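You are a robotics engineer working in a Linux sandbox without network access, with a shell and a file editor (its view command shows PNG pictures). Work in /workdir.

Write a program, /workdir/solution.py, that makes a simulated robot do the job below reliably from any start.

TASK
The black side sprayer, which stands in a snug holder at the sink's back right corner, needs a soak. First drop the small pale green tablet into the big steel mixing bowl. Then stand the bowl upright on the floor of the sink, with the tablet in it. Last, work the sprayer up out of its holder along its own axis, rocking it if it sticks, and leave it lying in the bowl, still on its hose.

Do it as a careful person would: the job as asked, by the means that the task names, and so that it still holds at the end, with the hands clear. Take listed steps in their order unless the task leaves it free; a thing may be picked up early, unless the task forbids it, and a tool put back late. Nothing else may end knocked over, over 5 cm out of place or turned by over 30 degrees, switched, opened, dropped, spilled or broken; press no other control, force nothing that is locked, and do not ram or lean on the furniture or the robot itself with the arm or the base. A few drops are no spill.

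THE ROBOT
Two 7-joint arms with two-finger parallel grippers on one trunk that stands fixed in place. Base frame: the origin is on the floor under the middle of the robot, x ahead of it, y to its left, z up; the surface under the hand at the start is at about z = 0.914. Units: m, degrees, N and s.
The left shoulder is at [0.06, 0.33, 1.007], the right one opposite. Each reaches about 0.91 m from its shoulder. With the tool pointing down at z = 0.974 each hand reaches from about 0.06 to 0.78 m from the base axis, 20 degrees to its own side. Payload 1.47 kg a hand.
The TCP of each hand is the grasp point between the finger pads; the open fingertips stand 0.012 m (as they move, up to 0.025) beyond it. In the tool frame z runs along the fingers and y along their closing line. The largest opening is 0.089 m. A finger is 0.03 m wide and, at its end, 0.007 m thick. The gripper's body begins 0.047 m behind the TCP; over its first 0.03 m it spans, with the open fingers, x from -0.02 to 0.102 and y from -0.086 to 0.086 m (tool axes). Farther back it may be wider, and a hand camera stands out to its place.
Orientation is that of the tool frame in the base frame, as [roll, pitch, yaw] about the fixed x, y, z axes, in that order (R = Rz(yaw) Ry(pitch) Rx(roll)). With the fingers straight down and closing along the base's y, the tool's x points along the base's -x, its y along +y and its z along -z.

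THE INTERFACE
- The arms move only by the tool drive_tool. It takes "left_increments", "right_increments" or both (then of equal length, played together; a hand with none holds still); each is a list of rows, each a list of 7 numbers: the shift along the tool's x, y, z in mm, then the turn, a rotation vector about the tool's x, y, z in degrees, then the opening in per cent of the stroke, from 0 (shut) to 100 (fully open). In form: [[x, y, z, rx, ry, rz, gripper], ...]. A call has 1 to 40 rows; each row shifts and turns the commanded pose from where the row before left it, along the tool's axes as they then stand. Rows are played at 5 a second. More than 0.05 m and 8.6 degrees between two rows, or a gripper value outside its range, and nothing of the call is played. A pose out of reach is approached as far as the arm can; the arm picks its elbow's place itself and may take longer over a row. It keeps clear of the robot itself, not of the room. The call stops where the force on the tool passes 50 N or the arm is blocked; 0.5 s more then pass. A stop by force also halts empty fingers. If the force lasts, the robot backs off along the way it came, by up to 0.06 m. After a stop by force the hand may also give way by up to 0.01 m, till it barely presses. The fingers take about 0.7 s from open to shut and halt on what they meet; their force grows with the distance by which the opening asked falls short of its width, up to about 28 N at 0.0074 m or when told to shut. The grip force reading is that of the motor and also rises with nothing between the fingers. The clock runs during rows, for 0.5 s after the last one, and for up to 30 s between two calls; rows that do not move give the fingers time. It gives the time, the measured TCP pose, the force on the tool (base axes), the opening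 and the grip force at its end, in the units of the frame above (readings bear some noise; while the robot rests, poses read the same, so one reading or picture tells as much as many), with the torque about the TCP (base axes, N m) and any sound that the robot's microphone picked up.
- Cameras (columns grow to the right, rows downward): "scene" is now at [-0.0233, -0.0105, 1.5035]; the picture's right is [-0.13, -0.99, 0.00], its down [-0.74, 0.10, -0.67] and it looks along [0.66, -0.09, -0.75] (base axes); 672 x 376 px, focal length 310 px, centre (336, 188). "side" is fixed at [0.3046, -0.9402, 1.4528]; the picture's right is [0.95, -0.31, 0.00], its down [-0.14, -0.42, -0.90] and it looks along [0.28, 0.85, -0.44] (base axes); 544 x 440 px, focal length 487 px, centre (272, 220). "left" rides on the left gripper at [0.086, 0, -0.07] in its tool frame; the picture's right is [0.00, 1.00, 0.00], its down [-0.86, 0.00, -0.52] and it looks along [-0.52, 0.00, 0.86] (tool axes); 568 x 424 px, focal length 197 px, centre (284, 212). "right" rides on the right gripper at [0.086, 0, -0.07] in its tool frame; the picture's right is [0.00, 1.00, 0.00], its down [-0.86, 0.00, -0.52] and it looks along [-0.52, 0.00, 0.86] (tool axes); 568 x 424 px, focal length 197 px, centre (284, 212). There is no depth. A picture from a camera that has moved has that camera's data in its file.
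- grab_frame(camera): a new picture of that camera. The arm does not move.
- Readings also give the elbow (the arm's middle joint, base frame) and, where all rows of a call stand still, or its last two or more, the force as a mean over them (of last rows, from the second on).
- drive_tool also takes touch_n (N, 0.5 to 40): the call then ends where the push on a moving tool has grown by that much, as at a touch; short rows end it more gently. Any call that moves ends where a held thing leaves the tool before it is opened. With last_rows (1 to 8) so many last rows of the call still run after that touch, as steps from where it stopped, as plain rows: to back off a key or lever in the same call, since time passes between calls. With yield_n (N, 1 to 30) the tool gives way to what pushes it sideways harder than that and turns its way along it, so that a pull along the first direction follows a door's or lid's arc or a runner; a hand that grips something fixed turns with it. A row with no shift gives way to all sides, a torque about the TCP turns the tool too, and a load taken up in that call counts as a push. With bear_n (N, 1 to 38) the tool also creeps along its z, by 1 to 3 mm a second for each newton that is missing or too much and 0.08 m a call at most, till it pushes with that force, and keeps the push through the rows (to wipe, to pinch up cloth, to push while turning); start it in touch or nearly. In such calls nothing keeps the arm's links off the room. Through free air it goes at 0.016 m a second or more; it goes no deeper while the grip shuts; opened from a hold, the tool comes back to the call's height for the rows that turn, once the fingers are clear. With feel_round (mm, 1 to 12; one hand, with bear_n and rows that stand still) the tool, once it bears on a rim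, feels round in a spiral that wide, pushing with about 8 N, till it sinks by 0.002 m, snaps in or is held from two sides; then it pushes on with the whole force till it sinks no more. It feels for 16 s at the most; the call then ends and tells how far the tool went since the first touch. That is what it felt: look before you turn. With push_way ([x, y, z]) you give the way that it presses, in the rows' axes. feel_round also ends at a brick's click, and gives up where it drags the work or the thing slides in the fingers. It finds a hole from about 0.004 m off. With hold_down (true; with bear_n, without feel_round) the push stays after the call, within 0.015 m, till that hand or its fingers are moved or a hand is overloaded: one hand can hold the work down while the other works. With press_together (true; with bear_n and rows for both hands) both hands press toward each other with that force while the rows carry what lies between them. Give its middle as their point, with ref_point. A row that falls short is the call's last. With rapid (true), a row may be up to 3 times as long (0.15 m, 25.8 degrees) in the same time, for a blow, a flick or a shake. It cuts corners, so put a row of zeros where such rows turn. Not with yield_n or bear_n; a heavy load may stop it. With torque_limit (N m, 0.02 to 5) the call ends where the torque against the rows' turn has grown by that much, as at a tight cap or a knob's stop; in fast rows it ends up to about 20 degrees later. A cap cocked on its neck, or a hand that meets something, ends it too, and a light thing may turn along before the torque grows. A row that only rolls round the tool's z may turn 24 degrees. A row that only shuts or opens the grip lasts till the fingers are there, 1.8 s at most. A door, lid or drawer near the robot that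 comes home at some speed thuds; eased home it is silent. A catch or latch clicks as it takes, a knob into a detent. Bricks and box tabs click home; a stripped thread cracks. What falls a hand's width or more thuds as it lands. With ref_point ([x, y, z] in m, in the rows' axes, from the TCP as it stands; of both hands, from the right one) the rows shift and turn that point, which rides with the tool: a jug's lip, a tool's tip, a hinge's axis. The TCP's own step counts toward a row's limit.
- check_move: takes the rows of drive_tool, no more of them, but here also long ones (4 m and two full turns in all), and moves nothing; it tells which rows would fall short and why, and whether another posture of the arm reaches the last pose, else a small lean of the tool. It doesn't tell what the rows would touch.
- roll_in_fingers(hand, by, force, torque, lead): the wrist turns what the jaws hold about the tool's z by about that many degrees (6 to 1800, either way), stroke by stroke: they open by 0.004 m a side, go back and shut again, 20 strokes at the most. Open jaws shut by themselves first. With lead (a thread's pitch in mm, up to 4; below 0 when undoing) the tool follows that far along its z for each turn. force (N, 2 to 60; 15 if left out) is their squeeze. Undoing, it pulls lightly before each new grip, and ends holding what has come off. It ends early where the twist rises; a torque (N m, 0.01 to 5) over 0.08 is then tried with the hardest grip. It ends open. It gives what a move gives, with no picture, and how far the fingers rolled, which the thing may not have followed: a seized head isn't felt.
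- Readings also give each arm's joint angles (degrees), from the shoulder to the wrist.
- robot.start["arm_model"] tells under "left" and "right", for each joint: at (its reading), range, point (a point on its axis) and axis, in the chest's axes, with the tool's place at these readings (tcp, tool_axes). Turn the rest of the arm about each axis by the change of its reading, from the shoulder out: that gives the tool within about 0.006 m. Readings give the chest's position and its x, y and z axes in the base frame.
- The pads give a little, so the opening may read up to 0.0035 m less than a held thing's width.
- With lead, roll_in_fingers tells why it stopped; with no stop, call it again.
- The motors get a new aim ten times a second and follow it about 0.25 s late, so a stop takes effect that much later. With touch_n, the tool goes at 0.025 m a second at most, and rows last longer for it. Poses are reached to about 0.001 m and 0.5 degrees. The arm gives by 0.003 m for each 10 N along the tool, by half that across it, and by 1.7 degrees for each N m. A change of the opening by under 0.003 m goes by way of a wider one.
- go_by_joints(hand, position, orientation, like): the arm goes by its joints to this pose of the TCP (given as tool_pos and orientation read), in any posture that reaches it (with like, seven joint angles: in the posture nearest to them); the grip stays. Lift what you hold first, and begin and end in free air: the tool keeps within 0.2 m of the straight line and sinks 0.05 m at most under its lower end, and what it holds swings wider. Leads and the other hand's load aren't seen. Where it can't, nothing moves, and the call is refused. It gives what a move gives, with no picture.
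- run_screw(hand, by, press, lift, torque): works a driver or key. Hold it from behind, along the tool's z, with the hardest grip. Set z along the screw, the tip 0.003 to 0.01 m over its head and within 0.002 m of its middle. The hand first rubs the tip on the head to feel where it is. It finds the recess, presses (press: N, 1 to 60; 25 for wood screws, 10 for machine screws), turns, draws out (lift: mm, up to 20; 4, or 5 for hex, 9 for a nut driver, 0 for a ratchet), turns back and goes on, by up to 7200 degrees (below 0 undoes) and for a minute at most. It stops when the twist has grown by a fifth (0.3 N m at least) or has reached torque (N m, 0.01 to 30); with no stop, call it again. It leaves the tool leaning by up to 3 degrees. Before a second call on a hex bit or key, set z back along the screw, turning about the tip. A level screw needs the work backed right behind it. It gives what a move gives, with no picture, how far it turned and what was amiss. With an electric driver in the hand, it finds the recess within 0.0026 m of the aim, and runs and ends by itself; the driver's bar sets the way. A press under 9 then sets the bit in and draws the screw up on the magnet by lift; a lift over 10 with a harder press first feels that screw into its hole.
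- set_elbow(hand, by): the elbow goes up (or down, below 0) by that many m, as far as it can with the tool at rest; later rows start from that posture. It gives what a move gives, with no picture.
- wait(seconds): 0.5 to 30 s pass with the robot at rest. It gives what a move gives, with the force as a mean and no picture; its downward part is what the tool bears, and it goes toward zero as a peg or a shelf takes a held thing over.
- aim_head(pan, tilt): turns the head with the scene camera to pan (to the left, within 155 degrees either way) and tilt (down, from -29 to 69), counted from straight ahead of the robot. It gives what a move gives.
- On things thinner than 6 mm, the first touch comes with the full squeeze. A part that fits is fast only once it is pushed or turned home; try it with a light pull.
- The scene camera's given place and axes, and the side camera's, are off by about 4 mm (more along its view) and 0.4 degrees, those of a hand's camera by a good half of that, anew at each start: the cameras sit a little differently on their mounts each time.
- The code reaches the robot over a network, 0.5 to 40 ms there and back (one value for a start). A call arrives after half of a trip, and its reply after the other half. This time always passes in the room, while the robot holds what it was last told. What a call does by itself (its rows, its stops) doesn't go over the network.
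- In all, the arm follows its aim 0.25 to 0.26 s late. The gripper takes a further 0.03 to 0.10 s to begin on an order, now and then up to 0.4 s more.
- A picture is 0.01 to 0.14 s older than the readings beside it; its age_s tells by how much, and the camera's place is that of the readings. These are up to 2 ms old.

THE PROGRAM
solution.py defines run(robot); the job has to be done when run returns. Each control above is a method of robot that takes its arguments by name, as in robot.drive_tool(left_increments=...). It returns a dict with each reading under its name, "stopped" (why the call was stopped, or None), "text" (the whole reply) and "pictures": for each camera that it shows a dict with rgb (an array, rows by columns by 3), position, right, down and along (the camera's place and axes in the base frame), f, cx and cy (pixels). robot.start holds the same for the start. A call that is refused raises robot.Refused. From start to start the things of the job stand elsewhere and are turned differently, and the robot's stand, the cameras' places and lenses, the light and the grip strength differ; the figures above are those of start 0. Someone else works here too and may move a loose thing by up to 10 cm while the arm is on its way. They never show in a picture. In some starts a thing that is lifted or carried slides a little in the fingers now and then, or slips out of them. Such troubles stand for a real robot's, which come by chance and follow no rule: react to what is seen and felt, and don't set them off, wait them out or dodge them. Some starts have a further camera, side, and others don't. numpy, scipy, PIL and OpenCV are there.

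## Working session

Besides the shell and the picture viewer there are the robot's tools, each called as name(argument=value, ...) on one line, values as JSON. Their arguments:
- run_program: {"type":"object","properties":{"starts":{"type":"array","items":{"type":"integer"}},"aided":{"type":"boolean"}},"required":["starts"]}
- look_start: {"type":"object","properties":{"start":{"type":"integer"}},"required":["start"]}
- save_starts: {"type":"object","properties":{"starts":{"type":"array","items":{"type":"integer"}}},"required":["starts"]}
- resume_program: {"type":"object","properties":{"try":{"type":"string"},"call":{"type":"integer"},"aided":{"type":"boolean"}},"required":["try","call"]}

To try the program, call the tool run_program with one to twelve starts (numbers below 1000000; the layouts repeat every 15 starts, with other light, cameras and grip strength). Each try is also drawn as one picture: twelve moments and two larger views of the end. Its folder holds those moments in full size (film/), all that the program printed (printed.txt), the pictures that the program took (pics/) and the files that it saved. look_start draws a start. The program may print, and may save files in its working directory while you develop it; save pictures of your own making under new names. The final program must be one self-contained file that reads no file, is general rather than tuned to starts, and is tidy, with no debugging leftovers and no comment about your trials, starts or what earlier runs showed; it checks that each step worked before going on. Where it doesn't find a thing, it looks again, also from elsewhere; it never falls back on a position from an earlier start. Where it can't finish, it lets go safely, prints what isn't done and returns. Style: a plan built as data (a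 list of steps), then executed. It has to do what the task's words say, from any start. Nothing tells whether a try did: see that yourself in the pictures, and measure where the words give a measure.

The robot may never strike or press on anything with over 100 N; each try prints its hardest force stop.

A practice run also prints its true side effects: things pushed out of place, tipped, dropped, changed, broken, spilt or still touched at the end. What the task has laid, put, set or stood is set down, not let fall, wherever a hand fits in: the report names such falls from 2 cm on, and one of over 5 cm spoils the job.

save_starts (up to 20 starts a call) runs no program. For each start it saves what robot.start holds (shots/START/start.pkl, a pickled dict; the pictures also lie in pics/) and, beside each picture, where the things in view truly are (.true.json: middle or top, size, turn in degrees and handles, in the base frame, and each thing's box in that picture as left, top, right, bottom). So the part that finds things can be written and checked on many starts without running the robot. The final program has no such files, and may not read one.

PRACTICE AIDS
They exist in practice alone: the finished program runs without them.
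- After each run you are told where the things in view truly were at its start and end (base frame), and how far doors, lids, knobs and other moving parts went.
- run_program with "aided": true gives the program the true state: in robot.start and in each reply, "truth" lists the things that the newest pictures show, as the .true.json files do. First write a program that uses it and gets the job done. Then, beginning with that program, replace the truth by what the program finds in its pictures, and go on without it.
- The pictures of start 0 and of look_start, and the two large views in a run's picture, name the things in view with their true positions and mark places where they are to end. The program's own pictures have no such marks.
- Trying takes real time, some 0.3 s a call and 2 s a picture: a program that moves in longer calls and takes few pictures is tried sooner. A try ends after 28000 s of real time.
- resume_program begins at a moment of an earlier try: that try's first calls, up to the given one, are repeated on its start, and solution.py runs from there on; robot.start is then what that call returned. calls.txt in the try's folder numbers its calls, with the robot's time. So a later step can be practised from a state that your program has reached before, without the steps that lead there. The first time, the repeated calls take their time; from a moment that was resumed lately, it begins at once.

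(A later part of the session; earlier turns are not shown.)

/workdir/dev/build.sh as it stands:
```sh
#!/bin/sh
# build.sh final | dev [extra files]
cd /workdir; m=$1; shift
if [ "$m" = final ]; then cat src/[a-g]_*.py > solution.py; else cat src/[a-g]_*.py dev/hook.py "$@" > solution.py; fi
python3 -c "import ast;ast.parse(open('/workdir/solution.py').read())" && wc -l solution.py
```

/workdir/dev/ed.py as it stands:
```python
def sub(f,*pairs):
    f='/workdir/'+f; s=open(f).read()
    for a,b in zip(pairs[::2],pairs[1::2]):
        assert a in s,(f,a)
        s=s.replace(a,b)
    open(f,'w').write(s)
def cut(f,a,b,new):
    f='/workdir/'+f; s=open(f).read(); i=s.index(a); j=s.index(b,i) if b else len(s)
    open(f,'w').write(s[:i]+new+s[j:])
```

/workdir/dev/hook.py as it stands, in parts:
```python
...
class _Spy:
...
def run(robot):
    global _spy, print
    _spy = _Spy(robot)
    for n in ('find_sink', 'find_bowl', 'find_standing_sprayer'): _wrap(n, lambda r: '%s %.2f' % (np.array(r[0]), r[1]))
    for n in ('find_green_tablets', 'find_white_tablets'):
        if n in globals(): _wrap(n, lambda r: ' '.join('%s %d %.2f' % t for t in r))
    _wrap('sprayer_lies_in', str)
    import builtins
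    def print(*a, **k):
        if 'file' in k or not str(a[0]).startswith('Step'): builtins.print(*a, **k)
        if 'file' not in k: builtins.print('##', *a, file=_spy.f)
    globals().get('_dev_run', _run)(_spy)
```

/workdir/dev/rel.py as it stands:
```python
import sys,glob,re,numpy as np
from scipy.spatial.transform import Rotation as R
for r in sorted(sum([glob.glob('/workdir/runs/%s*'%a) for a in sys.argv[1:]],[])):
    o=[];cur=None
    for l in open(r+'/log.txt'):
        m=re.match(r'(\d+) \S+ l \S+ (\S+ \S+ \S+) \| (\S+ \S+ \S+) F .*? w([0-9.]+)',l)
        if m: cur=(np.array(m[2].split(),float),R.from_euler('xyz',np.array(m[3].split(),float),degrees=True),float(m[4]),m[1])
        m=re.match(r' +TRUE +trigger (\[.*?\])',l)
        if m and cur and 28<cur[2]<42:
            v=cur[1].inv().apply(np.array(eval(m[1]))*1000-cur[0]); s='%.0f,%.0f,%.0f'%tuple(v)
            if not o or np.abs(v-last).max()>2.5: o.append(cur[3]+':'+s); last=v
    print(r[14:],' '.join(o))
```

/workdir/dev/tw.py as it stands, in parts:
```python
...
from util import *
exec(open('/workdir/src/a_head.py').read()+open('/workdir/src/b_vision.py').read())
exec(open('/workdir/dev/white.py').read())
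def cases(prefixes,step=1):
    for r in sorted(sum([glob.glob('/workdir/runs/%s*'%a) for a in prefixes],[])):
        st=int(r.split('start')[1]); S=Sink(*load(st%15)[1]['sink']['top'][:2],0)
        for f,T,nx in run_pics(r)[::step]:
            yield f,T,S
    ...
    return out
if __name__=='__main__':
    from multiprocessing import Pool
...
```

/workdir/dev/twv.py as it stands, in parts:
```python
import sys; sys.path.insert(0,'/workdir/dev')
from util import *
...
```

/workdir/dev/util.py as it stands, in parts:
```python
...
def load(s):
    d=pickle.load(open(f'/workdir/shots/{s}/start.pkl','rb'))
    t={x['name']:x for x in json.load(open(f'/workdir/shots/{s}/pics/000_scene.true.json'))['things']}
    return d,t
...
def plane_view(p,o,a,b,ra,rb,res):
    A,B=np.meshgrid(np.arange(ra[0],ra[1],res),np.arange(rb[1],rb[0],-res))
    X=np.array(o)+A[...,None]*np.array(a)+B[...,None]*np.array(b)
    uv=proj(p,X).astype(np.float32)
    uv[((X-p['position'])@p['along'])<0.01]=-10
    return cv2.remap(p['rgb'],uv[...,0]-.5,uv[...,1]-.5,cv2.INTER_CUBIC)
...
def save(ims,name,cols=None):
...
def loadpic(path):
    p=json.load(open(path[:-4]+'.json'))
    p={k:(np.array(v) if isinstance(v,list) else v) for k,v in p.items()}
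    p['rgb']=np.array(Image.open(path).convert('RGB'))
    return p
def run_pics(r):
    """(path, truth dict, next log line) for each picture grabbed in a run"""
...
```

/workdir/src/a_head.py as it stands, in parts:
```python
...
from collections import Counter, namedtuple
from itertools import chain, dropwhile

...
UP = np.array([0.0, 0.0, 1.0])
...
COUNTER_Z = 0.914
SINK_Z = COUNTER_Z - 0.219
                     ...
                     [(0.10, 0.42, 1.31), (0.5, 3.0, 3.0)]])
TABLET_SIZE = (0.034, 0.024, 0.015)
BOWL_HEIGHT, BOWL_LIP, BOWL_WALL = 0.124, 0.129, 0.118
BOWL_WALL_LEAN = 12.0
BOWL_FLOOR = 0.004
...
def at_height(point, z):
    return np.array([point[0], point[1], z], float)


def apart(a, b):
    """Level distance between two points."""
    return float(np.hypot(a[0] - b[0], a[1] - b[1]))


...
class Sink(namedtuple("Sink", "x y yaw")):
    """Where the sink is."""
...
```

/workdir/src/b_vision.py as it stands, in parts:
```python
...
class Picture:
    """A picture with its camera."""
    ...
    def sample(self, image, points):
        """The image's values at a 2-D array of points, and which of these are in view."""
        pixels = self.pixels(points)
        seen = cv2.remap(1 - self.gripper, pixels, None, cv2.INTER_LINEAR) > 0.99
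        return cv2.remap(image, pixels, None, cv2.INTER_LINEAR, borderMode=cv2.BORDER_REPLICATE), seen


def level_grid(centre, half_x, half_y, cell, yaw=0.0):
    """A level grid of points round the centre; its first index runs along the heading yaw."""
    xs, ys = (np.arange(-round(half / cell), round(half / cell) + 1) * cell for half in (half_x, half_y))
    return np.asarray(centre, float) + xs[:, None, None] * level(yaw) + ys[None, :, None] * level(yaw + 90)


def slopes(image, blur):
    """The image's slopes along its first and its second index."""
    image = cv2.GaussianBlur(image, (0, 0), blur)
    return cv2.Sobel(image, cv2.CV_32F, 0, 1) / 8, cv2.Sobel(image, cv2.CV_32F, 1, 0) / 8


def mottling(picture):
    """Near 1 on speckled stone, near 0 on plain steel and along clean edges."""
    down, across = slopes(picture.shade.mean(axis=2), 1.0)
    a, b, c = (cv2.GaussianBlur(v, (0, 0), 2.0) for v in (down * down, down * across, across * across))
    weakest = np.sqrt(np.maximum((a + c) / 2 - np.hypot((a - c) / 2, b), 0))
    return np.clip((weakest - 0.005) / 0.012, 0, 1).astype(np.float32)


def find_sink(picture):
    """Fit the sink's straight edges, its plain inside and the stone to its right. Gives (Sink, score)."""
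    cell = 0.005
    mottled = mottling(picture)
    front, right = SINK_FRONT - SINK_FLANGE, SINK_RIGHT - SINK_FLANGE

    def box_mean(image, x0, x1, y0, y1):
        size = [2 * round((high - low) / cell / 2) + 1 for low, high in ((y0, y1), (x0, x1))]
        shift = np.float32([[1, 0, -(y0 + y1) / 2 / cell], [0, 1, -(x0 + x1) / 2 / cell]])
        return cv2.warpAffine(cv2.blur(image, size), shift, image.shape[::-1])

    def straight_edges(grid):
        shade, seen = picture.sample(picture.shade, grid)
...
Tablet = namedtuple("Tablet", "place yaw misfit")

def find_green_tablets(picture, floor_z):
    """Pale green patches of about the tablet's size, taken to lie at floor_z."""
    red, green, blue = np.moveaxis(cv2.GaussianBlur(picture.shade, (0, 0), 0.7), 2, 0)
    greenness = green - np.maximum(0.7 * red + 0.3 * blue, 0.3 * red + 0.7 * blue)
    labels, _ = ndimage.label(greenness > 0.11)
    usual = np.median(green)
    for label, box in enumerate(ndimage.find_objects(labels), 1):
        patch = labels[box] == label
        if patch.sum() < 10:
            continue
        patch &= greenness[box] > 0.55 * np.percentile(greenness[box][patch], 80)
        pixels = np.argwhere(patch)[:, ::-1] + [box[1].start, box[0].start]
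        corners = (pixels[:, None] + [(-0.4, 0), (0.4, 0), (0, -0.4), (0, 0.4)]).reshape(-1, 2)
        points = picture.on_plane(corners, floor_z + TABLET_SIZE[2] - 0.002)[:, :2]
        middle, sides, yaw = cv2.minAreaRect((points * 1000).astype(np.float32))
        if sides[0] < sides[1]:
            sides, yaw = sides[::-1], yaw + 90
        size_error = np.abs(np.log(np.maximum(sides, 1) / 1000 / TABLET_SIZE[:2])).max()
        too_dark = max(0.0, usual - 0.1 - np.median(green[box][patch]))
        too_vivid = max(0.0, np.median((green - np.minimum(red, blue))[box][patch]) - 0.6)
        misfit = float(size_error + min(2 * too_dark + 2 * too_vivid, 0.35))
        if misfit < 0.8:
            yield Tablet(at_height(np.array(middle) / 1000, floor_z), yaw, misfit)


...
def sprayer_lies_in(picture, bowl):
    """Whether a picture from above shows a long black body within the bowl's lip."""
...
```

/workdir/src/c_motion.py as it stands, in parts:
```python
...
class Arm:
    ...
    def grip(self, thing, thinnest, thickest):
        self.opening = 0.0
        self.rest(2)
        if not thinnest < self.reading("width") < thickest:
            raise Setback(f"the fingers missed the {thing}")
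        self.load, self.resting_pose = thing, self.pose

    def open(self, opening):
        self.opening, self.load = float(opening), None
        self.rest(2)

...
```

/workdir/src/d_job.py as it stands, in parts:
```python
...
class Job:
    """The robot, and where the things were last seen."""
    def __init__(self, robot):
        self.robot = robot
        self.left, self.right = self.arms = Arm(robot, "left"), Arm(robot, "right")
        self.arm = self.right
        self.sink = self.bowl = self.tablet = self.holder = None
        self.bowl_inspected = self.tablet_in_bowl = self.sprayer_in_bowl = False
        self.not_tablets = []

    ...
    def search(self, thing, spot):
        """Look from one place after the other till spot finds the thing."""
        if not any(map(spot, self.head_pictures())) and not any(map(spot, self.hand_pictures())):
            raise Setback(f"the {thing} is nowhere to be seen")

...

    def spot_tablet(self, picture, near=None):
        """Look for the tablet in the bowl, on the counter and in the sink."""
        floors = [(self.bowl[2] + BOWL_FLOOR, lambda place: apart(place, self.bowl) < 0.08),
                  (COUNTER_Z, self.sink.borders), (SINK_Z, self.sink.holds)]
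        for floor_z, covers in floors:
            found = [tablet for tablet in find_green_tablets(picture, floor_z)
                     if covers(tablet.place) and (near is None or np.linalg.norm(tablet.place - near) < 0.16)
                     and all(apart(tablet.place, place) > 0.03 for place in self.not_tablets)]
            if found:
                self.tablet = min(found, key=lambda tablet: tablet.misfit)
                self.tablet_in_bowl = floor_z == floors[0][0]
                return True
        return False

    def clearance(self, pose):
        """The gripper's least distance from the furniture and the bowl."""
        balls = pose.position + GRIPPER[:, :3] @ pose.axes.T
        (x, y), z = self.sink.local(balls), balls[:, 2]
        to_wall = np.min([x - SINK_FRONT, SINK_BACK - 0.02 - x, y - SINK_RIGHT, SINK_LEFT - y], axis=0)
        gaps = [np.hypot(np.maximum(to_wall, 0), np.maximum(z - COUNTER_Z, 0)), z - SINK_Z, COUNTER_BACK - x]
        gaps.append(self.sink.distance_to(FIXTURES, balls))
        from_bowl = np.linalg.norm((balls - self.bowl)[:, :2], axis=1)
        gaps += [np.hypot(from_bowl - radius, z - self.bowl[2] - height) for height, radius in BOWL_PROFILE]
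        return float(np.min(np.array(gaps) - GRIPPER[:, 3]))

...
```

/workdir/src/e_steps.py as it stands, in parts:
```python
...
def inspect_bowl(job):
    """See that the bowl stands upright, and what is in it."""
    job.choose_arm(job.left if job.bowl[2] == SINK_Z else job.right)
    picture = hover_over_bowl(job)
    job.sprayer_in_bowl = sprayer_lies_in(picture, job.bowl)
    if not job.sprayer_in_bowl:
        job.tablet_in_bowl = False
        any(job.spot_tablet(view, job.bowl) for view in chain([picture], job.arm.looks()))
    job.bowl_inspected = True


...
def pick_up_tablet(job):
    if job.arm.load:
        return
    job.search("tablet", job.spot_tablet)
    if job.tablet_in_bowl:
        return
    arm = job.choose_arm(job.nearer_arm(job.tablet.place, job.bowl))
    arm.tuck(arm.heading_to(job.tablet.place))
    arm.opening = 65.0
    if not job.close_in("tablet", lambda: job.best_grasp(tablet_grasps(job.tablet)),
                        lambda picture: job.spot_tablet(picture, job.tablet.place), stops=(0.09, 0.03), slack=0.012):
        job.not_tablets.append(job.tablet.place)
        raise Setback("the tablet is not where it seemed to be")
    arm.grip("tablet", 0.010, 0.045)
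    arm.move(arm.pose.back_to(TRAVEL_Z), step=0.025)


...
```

View /workdir/v.png

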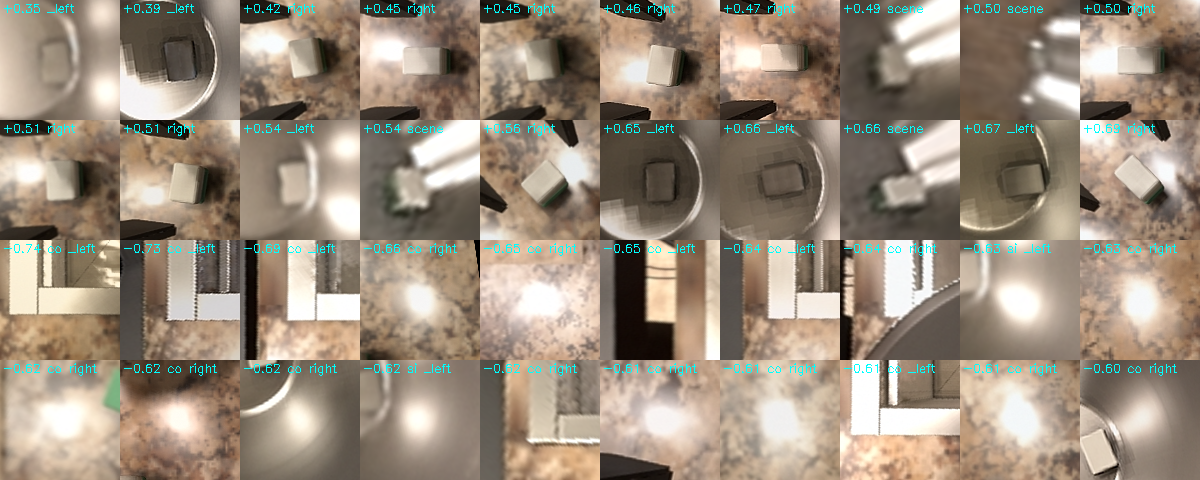

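```bash
cd /workdir; python3 - <<'EOF'
exec(open('dev/ed.py').read())
sub('src/b_vision.py',
'''    def box_mean(image, x0, x1, y0, y1):
        size = [2 * round((high - low) / cell / 2) + 1 for low, high in ((y0, y1), (x0, x1))]
        shift = np.float32([[1, 0, -(y0 + y1) / 2 / cell], [0, 1, -(x0 + x1) / 2 / cell]])
        return cv2.warpAffine(cv2.blur(image, size), shift, image.shape[::-1])

''','',
'''    mottled = mottling(picture)
''','''    box_mean = partial(mean_in_box, cell)
    mottled = mottling(picture)
''',
'''def mottling(picture):''','''def mean_in_box(cell, image, x0, x1, y0, y1):
    """For each point of a grid, the image's mean over a box at these offsets from it."""
    size = [2 * round((high - low) / cell / 2) + 1 for low, high in ((y0, y1), (x0, x1))]
    shift = np.float32([[1, 0, -(y0 + y1) / 2 / cell], [0, 1, -(x0 + x1) / 2 / cell]])
    return cv2.warpAffine(cv2.blur(image, size), shift, image.shape[::-1])


def mottling(picture):''',
'''def find_green_tablets(picture, floor_z):
    """Pale green patches of about the tablet's size, taken to lie at floor_z."""
''','''def find_green_tablets(picture, near, reach):
    """Pale green patches as big as the tablet's face or edge, level with a point and within reach of it."""
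''',
'floor_z + TABLET_SIZE[2] - 0.002','near[2] + TABLET_SIZE[2] - 0.002',
'''        size_error = np.abs(np.log(np.maximum(sides, 1) / 1000 / TABLET_SIZE[:2])).max()
''','''        as_face, as_edge = (np.abs(np.log(np.maximum(sides, 1) / 1000 / size)).max()
                            for size in (TABLET_SIZE[:2], TABLET_STRIPE))
''',
'''        misfit = float(size_error + min(2 * too_dark + 2 * too_vivid, 0.35))
        if misfit < 0.8:
            yield Tablet(at_height(np.array(middle) / 1000, floor_z), yaw, misfit)
''','''        place = at_height(np.array(middle) / 1000, near[2])
        if apart(place, near) < reach:
            yield Tablet(place, yaw, min(as_face, as_edge + 0.3) + min(2 * too_dark + 2 * too_vivid, 0.35))


def find_white_tablets(picture, near, reach):
    """Smooth rectangles as big as the tablet's white underside and paler than their outline."""
    cell = 0.0015
    box_mean = partial(mean_in_box, cell)
    a, b = np.array(TABLET_SIZE[:2]) / 2 - 0.0005
    for yaw in range(0, 180, 12):
        grid = level_grid(near + UP * TABLET_SIZE[2], reach, reach, cell, yaw)
        blue, seen = picture.sample(picture.shade[..., 2], grid)
        along, across = slopes(blue, 0.6)
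        uneven = np.hypot(along - cv2.blur(along, (5, 5)), across - cv2.blur(across, (5, 5)))
        rough = box_mean(np.minimum(2 * uneven, np.hypot(along, across)), 0.008 - a, a - 0.008, 0.007 - b, b - 0.007)
        sides = [box_mean(-np.sign(x) * along - np.abs(across), x, x, -0.7 * b, 0.7 * b) for x in (-a, a)]
        sides += [box_mean(-np.sign(y) * across - np.abs(along), -0.8 * a, 0.8 * a, y, y) for y in (-b, b)]
        weakest = np.sort(np.maximum(sides, 0), axis=0)[:3]
        score = np.mean(weakest / (weakest + 2 * rough + 0.01), axis=0) * cv2.erode(seen * 1.0, np.ones((25, 25)))
        peaks = (score == cv2.dilate(score, np.ones((21, 21)))) & (score > 0.35)
        for point, height in zip(grid[peaks], score[peaks]):
            yield Tablet(at_height(point, near[2]), yaw, 2.2 * (1 - height))
''')
sub('src/a_head.py','from itertools import chain, dropwhile','from functools import partial\nfrom itertools import chain, dropwhile, product',
'TABLET_SIZE = (0.034, 0.024, 0.015)\n','TABLET_SIZE = (0.034, 0.024, 0.015)\nTABLET_STRIPE = (0.031, 0.009)\n')
cut('src/d_job.py','    def spot_tablet','    def clearance','''    def spot_tablet(self, picture, near=None):
        """Look for the tablet in the bowl, on the counter and in the sink. Once handled, it may be upside down."""
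        def is_likely(tablet):
            distance = 0.1 if near is None else np.linalg.norm(tablet.place - near)
            return (distance < 0.16 and tablet.misfit < (1.4 if distance < 0.008 else 0.8)
                    and all(apart(tablet.place, place) > 0.03 for place in self.not_tablets))

        floors = [(self.bowl + UP * BOWL_FLOOR, 0.08, lambda place: True),
                  (self.sink.point(0, -0.75, COUNTER_Z), 0.55, self.sink.borders),
                  (self.sink.point(0, 0, SINK_Z), 0.45, self.sink.holds)]
        finders = [find_green_tablets, find_white_tablets] if self.tablet_handled else [find_green_tablets]
        for (middle, reach, covers), find in product(floors, finders):
            found = [tablet for tablet in find(picture, middle, reach) if covers(tablet.place) and is_likely(tablet)]
            if found:
                self.tablet = min(found, key=lambda tablet: tablet.misfit)
                self.tablet_in_bowl = middle is floors[0][0]
                return True
        return False

''')
sub('src/d_job.py','self.bowl_inspected = self.tablet_in_bowl = self.sprayer_in_bowl = False','self.bowl_inspected = self.tablet_handled = self.tablet_in_bowl = self.sprayer_in_bowl = False')
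sub('src/e_steps.py','any(job.spot_tablet(view, job.bowl) for view','any(job.spot_tablet(view) and job.tablet_in_bowl for view',
'''    arm.grip("tablet", 0.010, 0.045)
''','''    job.tablet_handled = True
    arm.grip("tablet", 0.010, 0.045)
''')
sub('dev/hook.py',"' '.join('%s %d %.2f' % t for t in r)","' '.join('%s %d %.2f' % t for t in sorted(r, key=lambda t: t[2])[:2])")
EOF
cat > dev/tt.py <<'EOF'
"""spot_tablet over logged pictures: wrong finds and misses"""
import sys,glob,time,pickle,collections; sys.path.insert(0,'/workdir/dev')
from util import *
exec(''.join(open(f).read() for f in sorted(glob.glob('/workdir/src/[a-d]_*.py'))))
def one(c):
    f,T,S=c
    if 'tablet' not in T or 'ng bowl' not in T: return None
    p=Picture(loadpic(f),from_hand='scene' not in f); t,yaw,tilt=T['tablet']; B=T['ng bowl'][0].copy(); B[2]=SINK_Z if B[2]<0.85 else COUNTER_Z
    j=Job.__new__(Job); j.sink=S; j.bowl=B; j.not_tablets=[]; j.tablet_handled=tilt>45
    side='green' if tilt<45 else 'edge' if tilt<135 else 'white'; where='bowl' if apart(t,B)<0.08 else 'counter'
    if B[2]<0.8 and where=='bowl': where='sinkbowl'
    res='miss'; d=None
    if j.spot_tablet(p):
        res='ok' if np.linalg.norm(j.tablet.place-t)<0.035 else 'WRONG'; d=j.tablet
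    return (side,where,'scene' if 'scene' in f else 'hand',res),f,d,t
if __name__=='__main__':
    from multiprocessing import Pool
    cv2.setNumThreads(1); C=[]
    for r in sorted(sum([glob.glob('/workdir/runs/%s*'%a) for a in sys.argv[1:]],[])):
        S=Sink(*load(int(r.split('start')[1])%15)[1]['sink']['top'][:2],0)
        C+=[(f,T,S) for f,T,nx in run_pics(r)]
    R=[x for x in Pool(2).map(one,C,4) if x]
    for k,v in sorted(collections.Counter(x[0] for x in R).items()): print(*k,v)
    ims=[]
    for k,f,d,t in R:
        if k[3]=='WRONG':
            im=plane_view(loadpic(f),d.place+[0,0,.013],[1,0,0],[0,1,0],(-.06,.06),(-.06,.06),0.001).copy(); cv2.putText(im,'%.2f z%.3f %s'%(d.misfit,d.place[2],k[2][0]),(2,12),0,0.4,(0,255,255)); cv2.putText(im,f[14:].replace('start','').replace('/pics',''),(2,112),0,0.35,(0,255,255)); ims.append(im)
    if ims: save(ims[:50],'v.png',10)
EOF
timeout 570 python3 dev/tt.py 024 026_start17 026_start43 027
```

```text
edge bowl hand WRONG 5
edge bowl hand miss 3
edge bowl hand ok 6
edge bowl scene miss 1
edge bowl scene ok 1
edge counter hand WRONG 4
edge counter hand miss 11
edge counter hand ok 35
edge counter scene miss 3
edge counter scene ok 3
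edge sinkbowl hand miss 1
edge sinkbowl hand ok 5
edge sinkbowl scene miss 1
edge sinkbowl scene ok 1
green bowl hand WRONG 1
green bowl hand miss 7
green bowl hand ok 85
green bowl scene ok 5
green counter hand miss 11
green counter hand ok 78
green counter scene ok 48
green sinkbowl hand miss 14
green sinkbowl hand ok 31
green sinkbowl scene ok 8
white bowl hand WRONG 2
white bowl hand miss 7
white bowl hand ok 35
white bowl scene miss 1
white bowl scene ok 5
white counter hand WRONG 9
white counter hand miss 9
white counter hand ok 60
white counter scene ok 18
white sinkbowl hand WRONG 1
white sinkbowl hand miss 7
white sinkbowl hand ok 10
white sinkbowl scene miss 1
white sinkbowl scene ok 5
```

View /workdir/v.png

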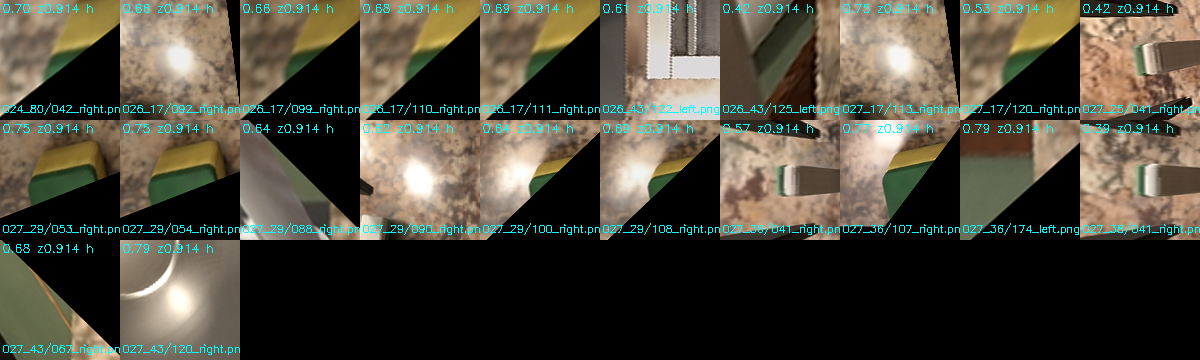

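```bash
cd /workdir; python3 - <<'EOF'
exec(open('dev/ed.py').read())
sub('src/b_vision.py','''        if patch.sum() < 10:
''','''        cut_off = any(span.start == 0 or span.stop == size for span, size in zip(box, green.shape))
        if patch.sum() < 10 or cut_off:
''')
sub('src/d_job.py','''        for (middle, reach, covers), find in product(floors, finders):
            found = [tablet for tablet in find(picture, middle, reach) if covers(tablet.place) and is_likely(tablet)]
''','''        for middle, reach, covers in floors:
            found = [tablet for find in finders for tablet in find(picture, middle, reach)
                     if covers(tablet.place) and is_likely(tablet)]
''')
sub('src/a_head.py','chain, dropwhile, product','chain, dropwhile')
EOF
timeout 575 python3 dev/tt.py 024 026_start17 027_start29 027_start36 027_start43; sh dev/build.sh dev
```

```text
edge bowl hand miss 5
edge bowl hand ok 2
edge bowl scene ok 1
edge counter hand WRONG 2
edge counter hand miss 6
edge counter hand ok 17
edge counter scene ok 3
edge sinkbowl hand miss 1
edge sinkbowl hand ok 2
edge sinkbowl scene ok 1
green bowl hand miss 8
green bowl hand ok 85
green bowl scene ok 5
green counter hand miss 11
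green counter hand ok 62
green counter scene ok 36
green sinkbowl hand miss 14
green sinkbowl hand ok 31
green sinkbowl scene ok 8
white bowl hand WRONG 1
white bowl hand miss 3
white bowl hand ok 19
white bowl scene miss 1
white bowl scene ok 2
white counter hand WRONG 1
white counter hand miss 6
white counter hand ok 32
white counter scene ok 9
white sinkbowl hand WRONG 1
white sinkbowl hand miss 4
white sinkbowl hand ok 4
white sinkbowl scene miss 1
white sinkbowl scene ok 2
1079 solution.py
```

View /workdir/v.png

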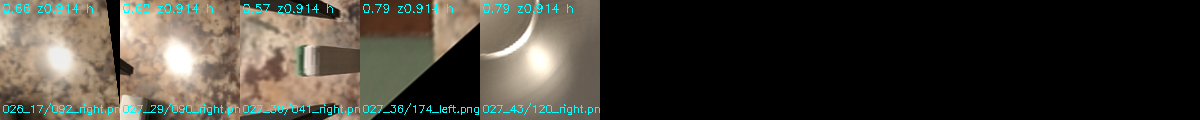

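run_program(starts=[78,85,86,87,88,89,90,91], aided=true)

```text
start 78: the program ran to its end; ended at 185 s after 102 calls; force stops 0; side effects: none; picture: runs/028_start78/film.png
truly, at the start (base frame, m): dishwasher tablet middle [0.292, -0.349, 0.921], turned 48.0 degrees; steel mixing bowl middle [0.558, -0.216, 0.976], turned -8.0 degrees; sink top [0.49, 0.55, 0.695], turned -90.0 degrees; side sprayer middle [0.768, 0.239, 0.999], turned -90.0 degrees
truly, at the end (base frame, m): dishwasher tablet middle [0.497, 0.591, 0.706], turned 111.0 degrees; steel mixing bowl middle [0.472, 0.585, 0.757], turned -7.0 degrees; sink top [0.49, 0.55, 0.695], turned -90.0 degrees; side sprayer middle [0.493, 0.553, 0.758], turned 61.0 degrees; sponge middle [0.385, -0.64, 0.93]
truly, parts that move: sprayer trigger slides from 0 (shut) to 5 (open) mm: -0 at the start, -0 to -0 on the way, -0 at the end; tap lever turns from 0 (shut) to 56 (open) degrees: 0 at the start, 0 to 0 on the way, 0 at the end; tap temperature dial turns from 0 (shut) to 75 (open) degrees: 0 at the start, 0 to 0 on the way, 0 at the end; right sink door turns from 0 (shut) to 120 (open) degrees: 0 at the start, 0 to 0 on the way, 0 at the end; soap pump slides from 0 (shut) to 14 (open) mm: -0 at the start, -0 to -0 on the way, -0 at the end
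The sprayer lies in the bowl in the sink, with the tablet.

start 85: the program ran to its end; ended at 186 s after 101 calls; force stops 0; side effects: none; picture: runs/028_start85/film.png
truly, at the start (base frame, m): dishwasher tablet middle [0.676, -0.563, 0.921], turned -157.0 degrees; steel mixing bowl middle [0.514, -0.169, 0.976], turned 71.0 degrees; sink top [0.64, 0.4, 0.695], turned -90.0 degrees; side sprayer middle [0.917, 0.089, 0.999], turned -90.0 degrees
truly, at the end (base frame, m): dishwasher tablet middle [0.625, 0.426, 0.706], turned -87.0 degrees; steel mixing bowl middle [0.607, 0.427, 0.757], turned 55.0 degrees; sink top [0.64, 0.4, 0.695], turned -90.0 degrees; side sprayer middle [0.618, 0.402, 0.756], turned 67.0 degrees
truly, parts that move: dishwasher power button slides from 0 (shut) to 3 (open) mm: -0 at the start, -0 to -0 on the way, -0 at the end; dishwasher start button slides from 0 (shut) to 3 (open) mm: -0 at the start, -0 to -0 on the way, -0 at the end; sprayer trigger slides from 0 (shut) to 5 (open) mm: -0 at the start, -0 to -0 on the way, -0 at the end; tap lever turns from 0 (shut) to 56 (open) degrees: 0 at the start, 0 to 0 on the way, 0 at the end; tap temperature dial turns from 0 (shut) to 75 (open) degrees: 0 at the start, 0 to 0 on the way, 0 at the end; right sink door turns from 0 (shut) to 120 (open) degrees: 0 at the start, 0 to 0 on the way, 0 at the end; soap pump slides from 0 (shut) to 14 (open) mm: -0 at the start, -0 to -0 on the way, -0 at the end
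The sprayer lies in the bowl in the sink, with the tablet.

start 86: the program ran to its end; ended at 207 s after 113 calls; force stops 0; side effects: none; picture: runs/028_start86/film.png
truly, at the start (base frame, m): dishwasher tablet middle [0.604, -0.566, 0.921], turned 164.0 degrees; steel mixing bowl middle [0.752, -0.236, 0.976], turned -131.0 degrees; sink top [0.64, 0.4, 0.695], turned -90.0 degrees; side sprayer middle [0.917, 0.089, 0.999], turned -90.0 degrees; sponge middle [0.535, -0.79, 0.93]
truly, at the end (base frame, m): dishwasher tablet middle [0.638, 0.435, 0.706], turned -169.0 degrees; steel mixing bowl middle [0.615, 0.433, 0.757], turned -126.0 degrees; sink top [0.64, 0.4, 0.695], turned -90.0 degrees; side sprayer middle [0.631, 0.405, 0.757], turned 65.0 degrees
truly, parts that move: sprayer trigger slides from 0 (shut) to 5 (open) mm: -0 at the start, -0 to -0 on the way, -0 at the end; dishwasher start button slides from 0 (shut) to 3 (open) mm: -0 at the start, -0 to -0 on the way, -0 at the end; tap lever turns from 0 (shut) to 56 (open) degrees: 0 at the start, 0 to 0 on the way, 0 at the end; tap temperature dial turns from 0 (shut) to 75 (open) degrees: 0 at the start, 0 to 0 on the way, 0 at the end; right sink door turns from 0 (shut) to 120 (open) degrees: 0 at the start, 0 to 0 on the way, 0 at the end; soap pump slides from 0 (shut) to 14 (open) mm: -0 at the start, -0 to -0 on the way, -0 at the end
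The sprayer lies in the bowl in the sink, with the tablet.

start 87: the program ran to its end; ended at 212 s after 115 calls; force stops 0; side effects: none; picture: runs/028_start87/film.png
truly, at the start (base frame, m): dishwasher tablet middle [0.394, -0.583, 0.921], turned 158.0 degrees; steel mixing bowl middle [0.624, -0.272, 0.976], turned 7.0 degrees; sink top [0.64, 0.35, 0.695], turned -90.0 degrees; side sprayer middle [0.917, 0.039, 0.999], turned -90.0 degrees
truly, at the end (base frame, m): dishwasher tablet middle [0.65, 0.382, 0.706], turned -168.0 degrees; steel mixing bowl middle [0.622, 0.382, 0.757], turned 14.0 degrees; sink top [0.64, 0.35, 0.695], turned -90.0 degrees; side sprayer middle [0.629, 0.349, 0.757], turned 63.0 degrees
truly, parts that move: sprayer trigger slides from 0 (shut) to 5 (open) mm: -0 at the start, -0 to -0 on the way, -0 at the end; dishwasher start button slides from 0 (shut) to 3 (open) mm: -0 at the start, -0 to -0 on the way, -0 at the end; tap lever turns from 0 (shut) to 56 (open) degrees: 0 at the start, 0 to 0 on the way, 0 at the end; tap temperature dial turns from 0 (shut) to 75 (open) degrees: 0 at the start, 0 to 0 on the way, 0 at the end; right sink door turns from 0 (shut) to 120 (open) degrees: 0 at the start, 0 to 0 on the way, 0 at the end; soap pump slides from 0 (shut) to 14 (open) mm: -0 at the start, -0 to -0 on the way, -0 at the end
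The sprayer lies in the bowl in the sink, with the tablet.

start 88: the program ran to its end; ended at 204 s after 119 calls; force stops 0; side effects: none; picture: runs/028_start88/film.png
truly, at the start (base frame, m): dishwasher tablet middle [0.377, -0.365, 0.921], turned -137.0 degrees; steel mixing bowl middle [0.596, -0.212, 0.976], turned 79.0 degrees; sink top [0.49, 0.35, 0.695], turned -90.0 degrees; side sprayer middle [0.767, 0.039, 0.999], turned -90.0 degrees
truly, at the end (base frame, m): dishwasher tablet middle [0.469, 0.399, 0.706], turned -88.0 degrees; steel mixing bowl middle [0.442, 0.395, 0.757], turned 68.0 degrees; sink top [0.49, 0.35, 0.695], turned -90.0 degrees; side sprayer middle [0.457, 0.369, 0.757], turned 60.0 degrees
truly, parts that move: sprayer trigger slides from 0 (shut) to 5 (open) mm: -0 at the start, -0 to -0 on the way, -0 at the end; dishwasher power button slides from 0 (shut) to 3 (open) mm: -0 at the start, -0 to -0 on the way, -0 at the end; dishwasher start button slides from 0 (shut) to 3 (open) mm: -0 at the start, -0 to -0 on the way, -0 at the end; tap lever turns from 0 (shut) to 56 (open) degrees: 0 at the start, 0 to 0 on the way, 0 at the end; tap temperature dial turns from 0 (shut) to 75 (open) degrees: 0 at the start, 0 to 0 on the way, 0 at the end; right sink door turns from 0 (shut) to 120 (open) degrees: 0 at the start, 0 to 0 on the way, 0 at the end; soap pump slides from 0 (shut) to 14 (open) mm: -0 at the start, -0 to -0 on the way, -0 at the end
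Setback: the sprayer is not seen in its holder
The sprayer lies in the bowl in the sink, with the tablet.

start 89: the program ran to its end; ended at 186 s after 102 calls; force stops 0; side effects: none; picture: runs/028_start89/film.png
truly, at the start (base frame, m): dishwasher tablet middle [0.473, -0.449, 0.921], turned 94.0 degrees; steel mixing bowl middle [0.547, -0.177, 0.976], turned 128.0 degrees; sink top [0.59, 0.4, 0.695], turned -90.0 degrees; side sprayer middle [0.867, 0.089, 0.999], turned -90.0 degrees
truly, at the end (base frame, m): dishwasher tablet middle [0.575, 0.436, 0.706], turned 92.0 degrees; steel mixing bowl middle [0.551, 0.437, 0.757], turned 116.0 degrees; sink top [0.59, 0.4, 0.695], turned -90.0 degrees; side sprayer middle [0.572, 0.408, 0.758], turned 64.0 degrees
truly, parts that move: sprayer trigger slides from 0 (shut) to 5 (open) mm: -0 at the start, -0 to -0 on the way, -0 at the end; dishwasher power button slides from 0 (shut) to 3 (open) mm: -0 at the start, -0 to -0 on the way, -0 at the end; tap lever turns from 0 (shut) to 56 (open) degrees: 0 at the start, 0 to 0 on the way, 0 at the end; tap temperature dial turns from 0 (shut) to 75 (open) degrees: 0 at the start, 0 to 0 on the way, 0 at the end; right sink door turns from 0 (shut) to 120 (open) degrees: 0 at the start, 0 to 0 on the way, 0 at the end; soap pump slides from 0 (shut) to 14 (open) mm: -0 at the start, -0 to -0 on the way, -0 at the end
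The sprayer lies in the bowl in the sink, with the tablet.

start 90: the program ran to its end; ended at 187 s after 101 calls; force stops 0; side effects: none; picture: runs/028_start90/film.png
truly, at the start (base frame, m): dishwasher tablet middle [0.602, -0.494, 0.921], turned -158.0 degrees; steel mixing bowl middle [0.554, -0.243, 0.976], turned -42.0 degrees; sink top [0.64, 0.45, 0.695], turned -90.0 degrees; side sprayer middle [0.917, 0.139, 0.999], turned -90.0 degrees
truly, at the end (base frame, m): dishwasher tablet middle [0.617, 0.49, 0.706], turned -174.0 degrees; steel mixing bowl middle [0.594, 0.493, 0.757], turned -48.0 degrees; sink top [0.64, 0.45, 0.695], turned -90.0 degrees; side sprayer middle [0.606, 0.467, 0.756], turned 62.0 degrees
truly, parts that move: dishwasher power button slides from 0 (shut) to 3 (open) mm: -0 at the start, -0 to -0 on the way, -0 at the end; sprayer trigger slides from 0 (shut) to 5 (open) mm: -0 at the start, -0 to -0 on the way, -0 at the end; tap lever turns from 0 (shut) to 56 (open) degrees: 0 at the start, 0 to 0 on the way, 0 at the end; tap temperature dial turns from 0 (shut) to 75 (open) degrees: 0 at the start, 0 to 0 on the way, 0 at the end; right sink door turns from 0 (shut) to 120 (open) degrees: 0 at the start, 0 to 0 on the way, 0 at the end; soap pump slides from 0 (shut) to 14 (open) mm: -0 at the start, -0 to -0 on the way, -0 at the end
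The sprayer lies in the bowl in the sink, with the tablet.

start 91: the program ran to its end; ended at 187 s after 102 calls; force stops 0; side effects: none; picture: runs/028_start91/film.png
truly, at the start (base frame, m): dishwasher tablet middle [0.369, -0.507, 0.921], turned 42.0 degrees; steel mixing bowl middle [0.555, -0.159, 0.976], turned -42.0 degrees; sink top [0.49, 0.45, 0.695], turned -90.0 degrees; side sprayer middle [0.767, 0.139, 0.999], turned -90.0 degrees; arrow card middle [0.735, -0.138, 1.402], turned 180.0 degrees
truly, at the end (base frame, m): dishwasher tablet middle [0.461, 0.489, 0.706], turned 93.0 degrees; steel mixing bowl middle [0.44, 0.488, 0.757], turned -51.0 degrees; sink top [0.49, 0.45, 0.695], turned -90.0 degrees; side sprayer middle [0.446, 0.454, 0.757], turned 65.0 degrees; sponge middle [0.385, -0.74, 0.93]
truly, parts that move: sprayer trigger slides from 0 (shut) to 5 (open) mm: -0 at the start, -0 to -0 on the way, -0 at the end; tap lever turns from 0 (shut) to 56 (open) degrees: 0 at the start, 0 to 0 on the way, 0 at the end; tap temperature dial turns from 0 (shut) to 75 (open) degrees: 0 at the start, 0 to 0 on the way, 0 at the end; right sink door turns from 0 (shut) to 120 (open) degrees: 0 at the start, 0 to 0 on the way, 0 at the end; soap pump slides from 0 (shut) to 14 (open) mm: -0 at the start, -0 to -0 on the way, -0 at the end
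The sprayer lies in the bowl in the sink, with the tablet.
```

```bash
cd /workdir; python3 dev/sm.py 028; python3 dev/trouble.py 028; python3 dev/rel.py 028; for r in runs/028*; do echo $r $(grep find_sink $r/log.txt) $(grep find_standing $r/log.txt | sed 's/.*\]//' ); done; grep -n -B1 "find_standing" runs/028_start88/log.txt | grep -v TRUE | head -40; ls runs/028_start88/pics | grep scene.png
```

```text
028_start78 spr r 0.038 z 0.758 yaw 61.0 tilt 119; bowl tilt 0 | link 0.077 cab pt 17 call 31 | Fmax 5 | leant 0 | setbacks 0 | sounds 0
028_start85 spr r 0.027 z 0.756 yaw 67.0 tilt 117; bowl tilt 0 | link 0.102 cab pt 17 call 24 | Fmax 6 | leant 0 | setbacks 0 | sounds 0
028_start86 spr r 0.032 z 0.757 yaw 65.0 tilt 117; bowl tilt 0 | link 0.073 cab pt 17 call 38 | Fmax 6 | leant 0 | setbacks 0 | sounds 0
028_start87 spr r 0.034 z 0.757 yaw 63.0 tilt 117; bowl tilt 0 | link 0.099 cab pt 17 call 10 | Fmax 6 | leant 0 | setbacks 0 | sounds 0
028_start88 spr r 0.030 z 0.757 yaw 60.0 tilt 117; bowl tilt 0 | link 0.113 cab pt 17 call 38 | Fmax 6 | leant 0 | setbacks 1 | sounds 0
028_start89 spr r 0.036 z 0.758 yaw 64.0 tilt 118; bowl tilt 0 | link 0.137 counter pt 11 call 55 | Fmax 7 | leant 0 | setbacks 0 | sounds 0
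028_start90 spr r 0.029 z 0.756 yaw 62.0 tilt 117; bowl tilt 0 | link 0.127 counter pt 11 call 55 | Fmax 6 | leant 0 | setbacks 0 | sounds 0
028_start91 spr r 0.035 z 0.757 yaw 65.0 tilt 117; bowl tilt 0 | link 0.105 cab pt 17 call 10 | Fmax 6 | leant 0 | setbacks 0 | sounds 0
028_start78 tablet slid 4 @31; ng bowl slid 5 @51
028_start86 tablet slid 3 @30; ng bowl slid 5 @67; sprayer slid 5 @93
028_start87 tablet slid 3 @30; ng bowl slid 8 @64
028_start88 sprayer slid 3 @89
028_start91 sprayer slid 3 @80; sprayer slid 7 @83
028_start78 75:-31,0,-26
028_start85 73:-32,-0,-23
028_start86 86:-32,0,-29 93:-27,1,-32 102:-31,1,-30
028_start87 86:-32,0,-28 93:-29,1,-30 107:-32,3,-28
028_start88 73:-32,-0,-27 80:-27,-2,-28 91:-31,-0,-28
028_start89 73:-31,0,-24 80:-28,-0,-26 86:-28,2,-25 93:-31,3,-23
028_start90 73:-34,-0,-25
028_start91 73:-34,-0,-21 80:-24,-4,-22 82:-22,-3,-25 83:-26,-3,-22 86:-31,-3,-20 91:-34,-3,-19
runs/028_start78 find_sink [0.495 0.545 0. ] 0.46 0.62 0.65 0.58
runs/028_start85 find_sink [ 0.631 0.39 -0.5 ] 0.38 0.63 0.64 0.65
runs/028_start86 find_sink [0.639 0.395 0.5 ] 0.43 0.66 0.67 0.64
runs/028_start87 find_sink [0.644 0.346 1. ] 0.42 0.68 0.66 0.65
runs/028_start88 find_sink [ 0.466 0.352 -1. ] 0.44 0.61 0.66 0.64 0.24 0.22 0.23 0.22 0.22
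runs/028_start89 find_sink [0.575 0.4 0. ] 0.39 0.67 0.66 0.64
runs/028_start90 find_sink [0.615 0.45 0. ] 0.40 0.65 0.68 0.66
runs/028_start91 find_sink [0.465 0.45 0. ] 0.43 0.60 0.62 0.58
138-63 PIC 16 scene
139:    find_standing_sprayer [0.752 0.032 0.914] 0.61
--
145-68 PIC 17 left
146:    find_standing_sprayer [0.765 0.023 0.914] 0.66
--
148-70 PIC 18 left
149:    find_standing_sprayer [0.761 0.03  0.914] 0.64
--
237-104 PIC 22 scene
238:    find_standing_sprayer [0.752 0.032 0.914] 0.24
239-106 PIC 23 scene
240:    find_standing_sprayer [0.752 0.03  0.914] 0.22
241-108 PIC 24 scene
242:    find_standing_sprayer [0.753 0.033 0.914] 0.23
243-110 PIC 25 scene
244:    find_standing_sprayer [0.75  0.032 0.914] 0.22
245-112 PIC 26 scene
246:    find_standing_sprayer [0.755 0.032 0.914] 0.22
000_scene.png
008_scene.png
010_scene.png
024_scene.png
079_scene.png
128_scene.png
130_scene.png
132_scene.png
134_scene.png
136_scene.png
138_scene.png
```

```bash
cd /workdir; sed -n '215,270p' runs/028_start88/log.txt | cut -c1-130; python3 - <<'EOF'
import sys; sys.path.insert(0,'dev')
from util import *
P=run_pics('runs/028_start88'); L=[f for f,T,n in P if 'left' in f][-2:]; print(L)
save([loadpic(f)['rgb'] for f in L],'v.png')
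EOF
```

```text
      TRUE trigger [0.429, 0.438, 0.798] yaw None tilt None None
95 172.6 l dt 446 401 790 | 159 -32 -50 F 2.9 -4.2 0.8 T -0.09 -0.05 0.05 w36.1 J 19 24 -48 130 55 69 -124 stopped in row 4 (left 
      TRUE sprayer [0.435, 0.392, 0.775] yaw 28.0 tilt 108 [0.71, 0.841]
      TRUE trigger [0.429, 0.438, 0.795] yaw None tilt None None
      TRUE ed hose [0.729, 0.139, 0.615] yaw None tilt None None
96 173.9 l dt 447 400 787 | 159 -32 -51 F 3.9 -4.1 0.7 T -0.07 0.00 0.10 w36.1 J 18 24 -47 130 56 68 -124 stopped in row 4 (left h
      TRUE sprayer [0.436, 0.391, 0.772] yaw 27.0 tilt 109 [0.705, 0.839]
      TRUE trigger [0.429, 0.437, 0.791] yaw None tilt None None
97 175.9 l d 449 399 788 | 159 -32 -51 F -0.6 -0.1 -0.1 T 0.04 0.02 0.05 w62.7 J 18 24 -46 130 56 68 -124
      TRUE sprayer [0.457, 0.369, 0.757] yaw 60.0 tilt 117 [0.679, 0.835]
      TRUE trigger [0.417, 0.393, 0.773] yaw None tilt None None
      TRUE ed hose [0.732, 0.139, 0.62] yaw None tilt None None
98 180.0 l d 377 456 1113 | 159 -32 -51 F -0.2 0.4 1.2 T 0.02 0.01 0.02 w62.7 J 18 -20 -51 110 19 100 -85
99 183.4 l d 377 398 1115 | -180 -14 12 F 0.8 -0.2 0.6 T 0.00 0.02 0.02 w62.7 J -12 -41 0 131 -0 76 0
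100 PIC 21 left
    find_bowl [0.44  0.397 0.695] 0.59
    sprayer_lies_in False
    find_green_tablets [0.467 0.401 0.699] 102 0.40
    find_white_tablets [0.434 0.436 0.699] 12 1.37 [0.405 0.373 0.699] 168 1.40
## Step: lay the sprayer in the bowl
101 185.2 l g 344 391 1249 | -180 -0 12 F -0.6 0.4 -1.0 T 0.01 0.01 -0.02 w62.7 J -12 -25 0 93 -0 112 0
102 186.8 l g 250 549 1249 | -180 -0 49 F 0.5 -0.7 0.7 T -0.02 0.01 0.00 w62.7 J -47 -25 -1 93 -1 112 1
104 PIC 22 scene
    find_standing_sprayer [0.752 0.032 0.914] 0.24
106 PIC 23 scene
    find_standing_sprayer [0.752 0.03  0.914] 0.22
108 PIC 24 scene
    find_standing_sprayer [0.753 0.033 0.914] 0.23
110 PIC 25 scene
    find_standing_sprayer [0.75  0.032 0.914] 0.22
112 PIC 26 scene
    find_standing_sprayer [0.755 0.032 0.914] 0.22
## Setback: the sprayer is not seen in its holder
## Step: find the sink and the bowl
114 PIC 27 scene
    find_bowl [ 0.609 -0.49   0.914] 0.31
    find_bowl [0.438 0.396 0.695] 0.63
115 198.2 l g 346 380 1249 | 180 -0 10 F 0.4 -0.2 -0.4 T 0.00 -0.02 -0.01 w62.7 J -10 -25 -0 93 0 112 0
116 200.4 l d 376 399 1113 | -180 -12 12 F 0.2 -0.7 -0.7 T -0.01 0.03 -0.03 w62.7 J -11 -39 -1 130 -1 77 1
117 PIC 28 left
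    find_bowl [0.44  0.396 0.695] 0.57
    sprayer_lies_in True
## Step: take the hands clear
118 202.2 l g 343 392 1248 | -180 0 12 F 0.0 0.2 0.2 T 0.00 0.03 -0.04 w62.7 J -10 -25 -1 93 -1 112 1
119 203.6 l g 250 549 1249 | -180 0 49 F 0.4 1.0 0.2 T 0.03 0.02 -0.01 w62.7 J -47 -24 -1 92 -0 112 1
## The sprayer lies in the bowl in the sink, with the tablet.
['runs/028_start88/pics/124_left.png', 'runs/028_start88/pics/141_left.png']
```

View /workdir/v.png

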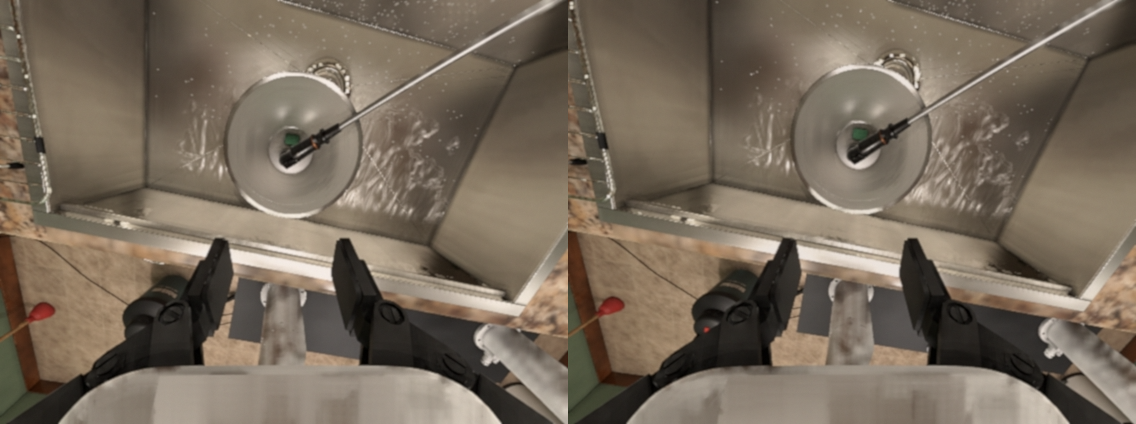

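```bash
cd /workdir; cat > dev/tl.py <<'EOF'
import sys,glob,re; sys.path.insert(0,'/workdir/dev')
from util import *
exec(open('/workdir/src/a_head.py').read()+open('/workdir/src/b_vision.py').read())
C=[]
for r in sorted(glob.glob('/workdir/runs/0[1-9]*')):
    try: P=run_pics(r); L=open(r+'/log.txt').read().split('\n')
    except Exception: continue
    idx=[i for i,l in enumerate(L) if ' PIC ' in l]
    for (f,T,nx),i in zip(P,idx):
        if i+2<len(L) and 'sprayer_lies_in' in L[i+2]:
            b=np.array(re.search(r'\[(.*)\]',nx)[1].split(),float)
            C.append((f,b,'sprayer' in T and apart(T['sprayer'][0],b)<0.1))
if __name__=='__main__':
  print(len(C),sum(c[2] for c in C)); ims=[]; pos=[]; neg=[]
  for f,b,t in C:
    p=Picture(loadpic(f),True)
    grid = level_grid(b + UP * BOWL_HEIGHT / 2, 0.14, 0.14, 0.002)
    black, seen = p.sample(p.black.astype(np.float32), grid)
    r=np.hypot(grid[...,0]-b[0],grid[...,1]-b[1])
    (pos if t else neg).append(((black>0.5)&seen&(r<0.1)).sum()*0.04)
    if sprayer_lies_in(p,b)!=t: print('wrong',f,t)
    if t: ims+= [np.vstack([p.sample(p.rgb,grid)[0],np.dstack([black*255]*3)])]
  print(np.sort(pos).round(0)); print(np.sort(neg)[::-1][:10].round(0))
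  save(ims[-16:],'v.png',8)
EOF
python3 dev/tl.py; for r in runs/02[0-8]*; do python3 - $r <<'EOF'
import sys,re; sys.path.insert(0,'dev')
from util import *
r=sys.argv[1]; m=re.findall(r'find_sink \[(.*)\] (\S+)',open(r+'/log.txt').read())
if m:
    S=load(int(r.split('start')[1])%15)[1]['sink']['top']; v=np.array(m[-1][0].split(),float); print('%d,%d,%.1f'%((v[0]-S[0])*1000,(v[1]-S[1])*1000,v[2]),end='  ')
EOF
done
```

```text
187 41
wrong /workdir/runs/028_start88/pics/124_left.png True
[20. 21. 22. 23. 24. 24. 24. 25. 25. 25. 25. 25. 25. 26. 26. 27. 27. 27.
 28. 28. 28. 28. 28. 29. 29. 29. 29. 29. 30. 30. 30. 30. 31. 31. 32. 32.
 32. 32. 32. 33. 33.]
[2. 2. 1. 1. 1. 1. 1. 1. 0. 0.]
5,0,0.0  0,-15,0.0  5,-5,0.0  0,-5,0.0  4,-5,0.5  -5,0,0.0  0,5,0.0  5,0,0.0  -25,0,0.0  0,0,0.0  -6,-1,0.5  5,15,0.0  0,0,0.0  6,-10,-0.5  -4,0,-0.5  4,5,0.5  -24,1,-0.5  5,15,0.0  6,-10,-0.5  -4,0,-0.5  -1,0,0.5  -5,0,0.0  -1,2,1.5  5,-5,0.0  -9,-10,-0.5  -1,-5,0.5  4,-4,1.0  -23,2,-1.0  -15,0,0.0  -25,0,0.0  -24,0,0.0  
```

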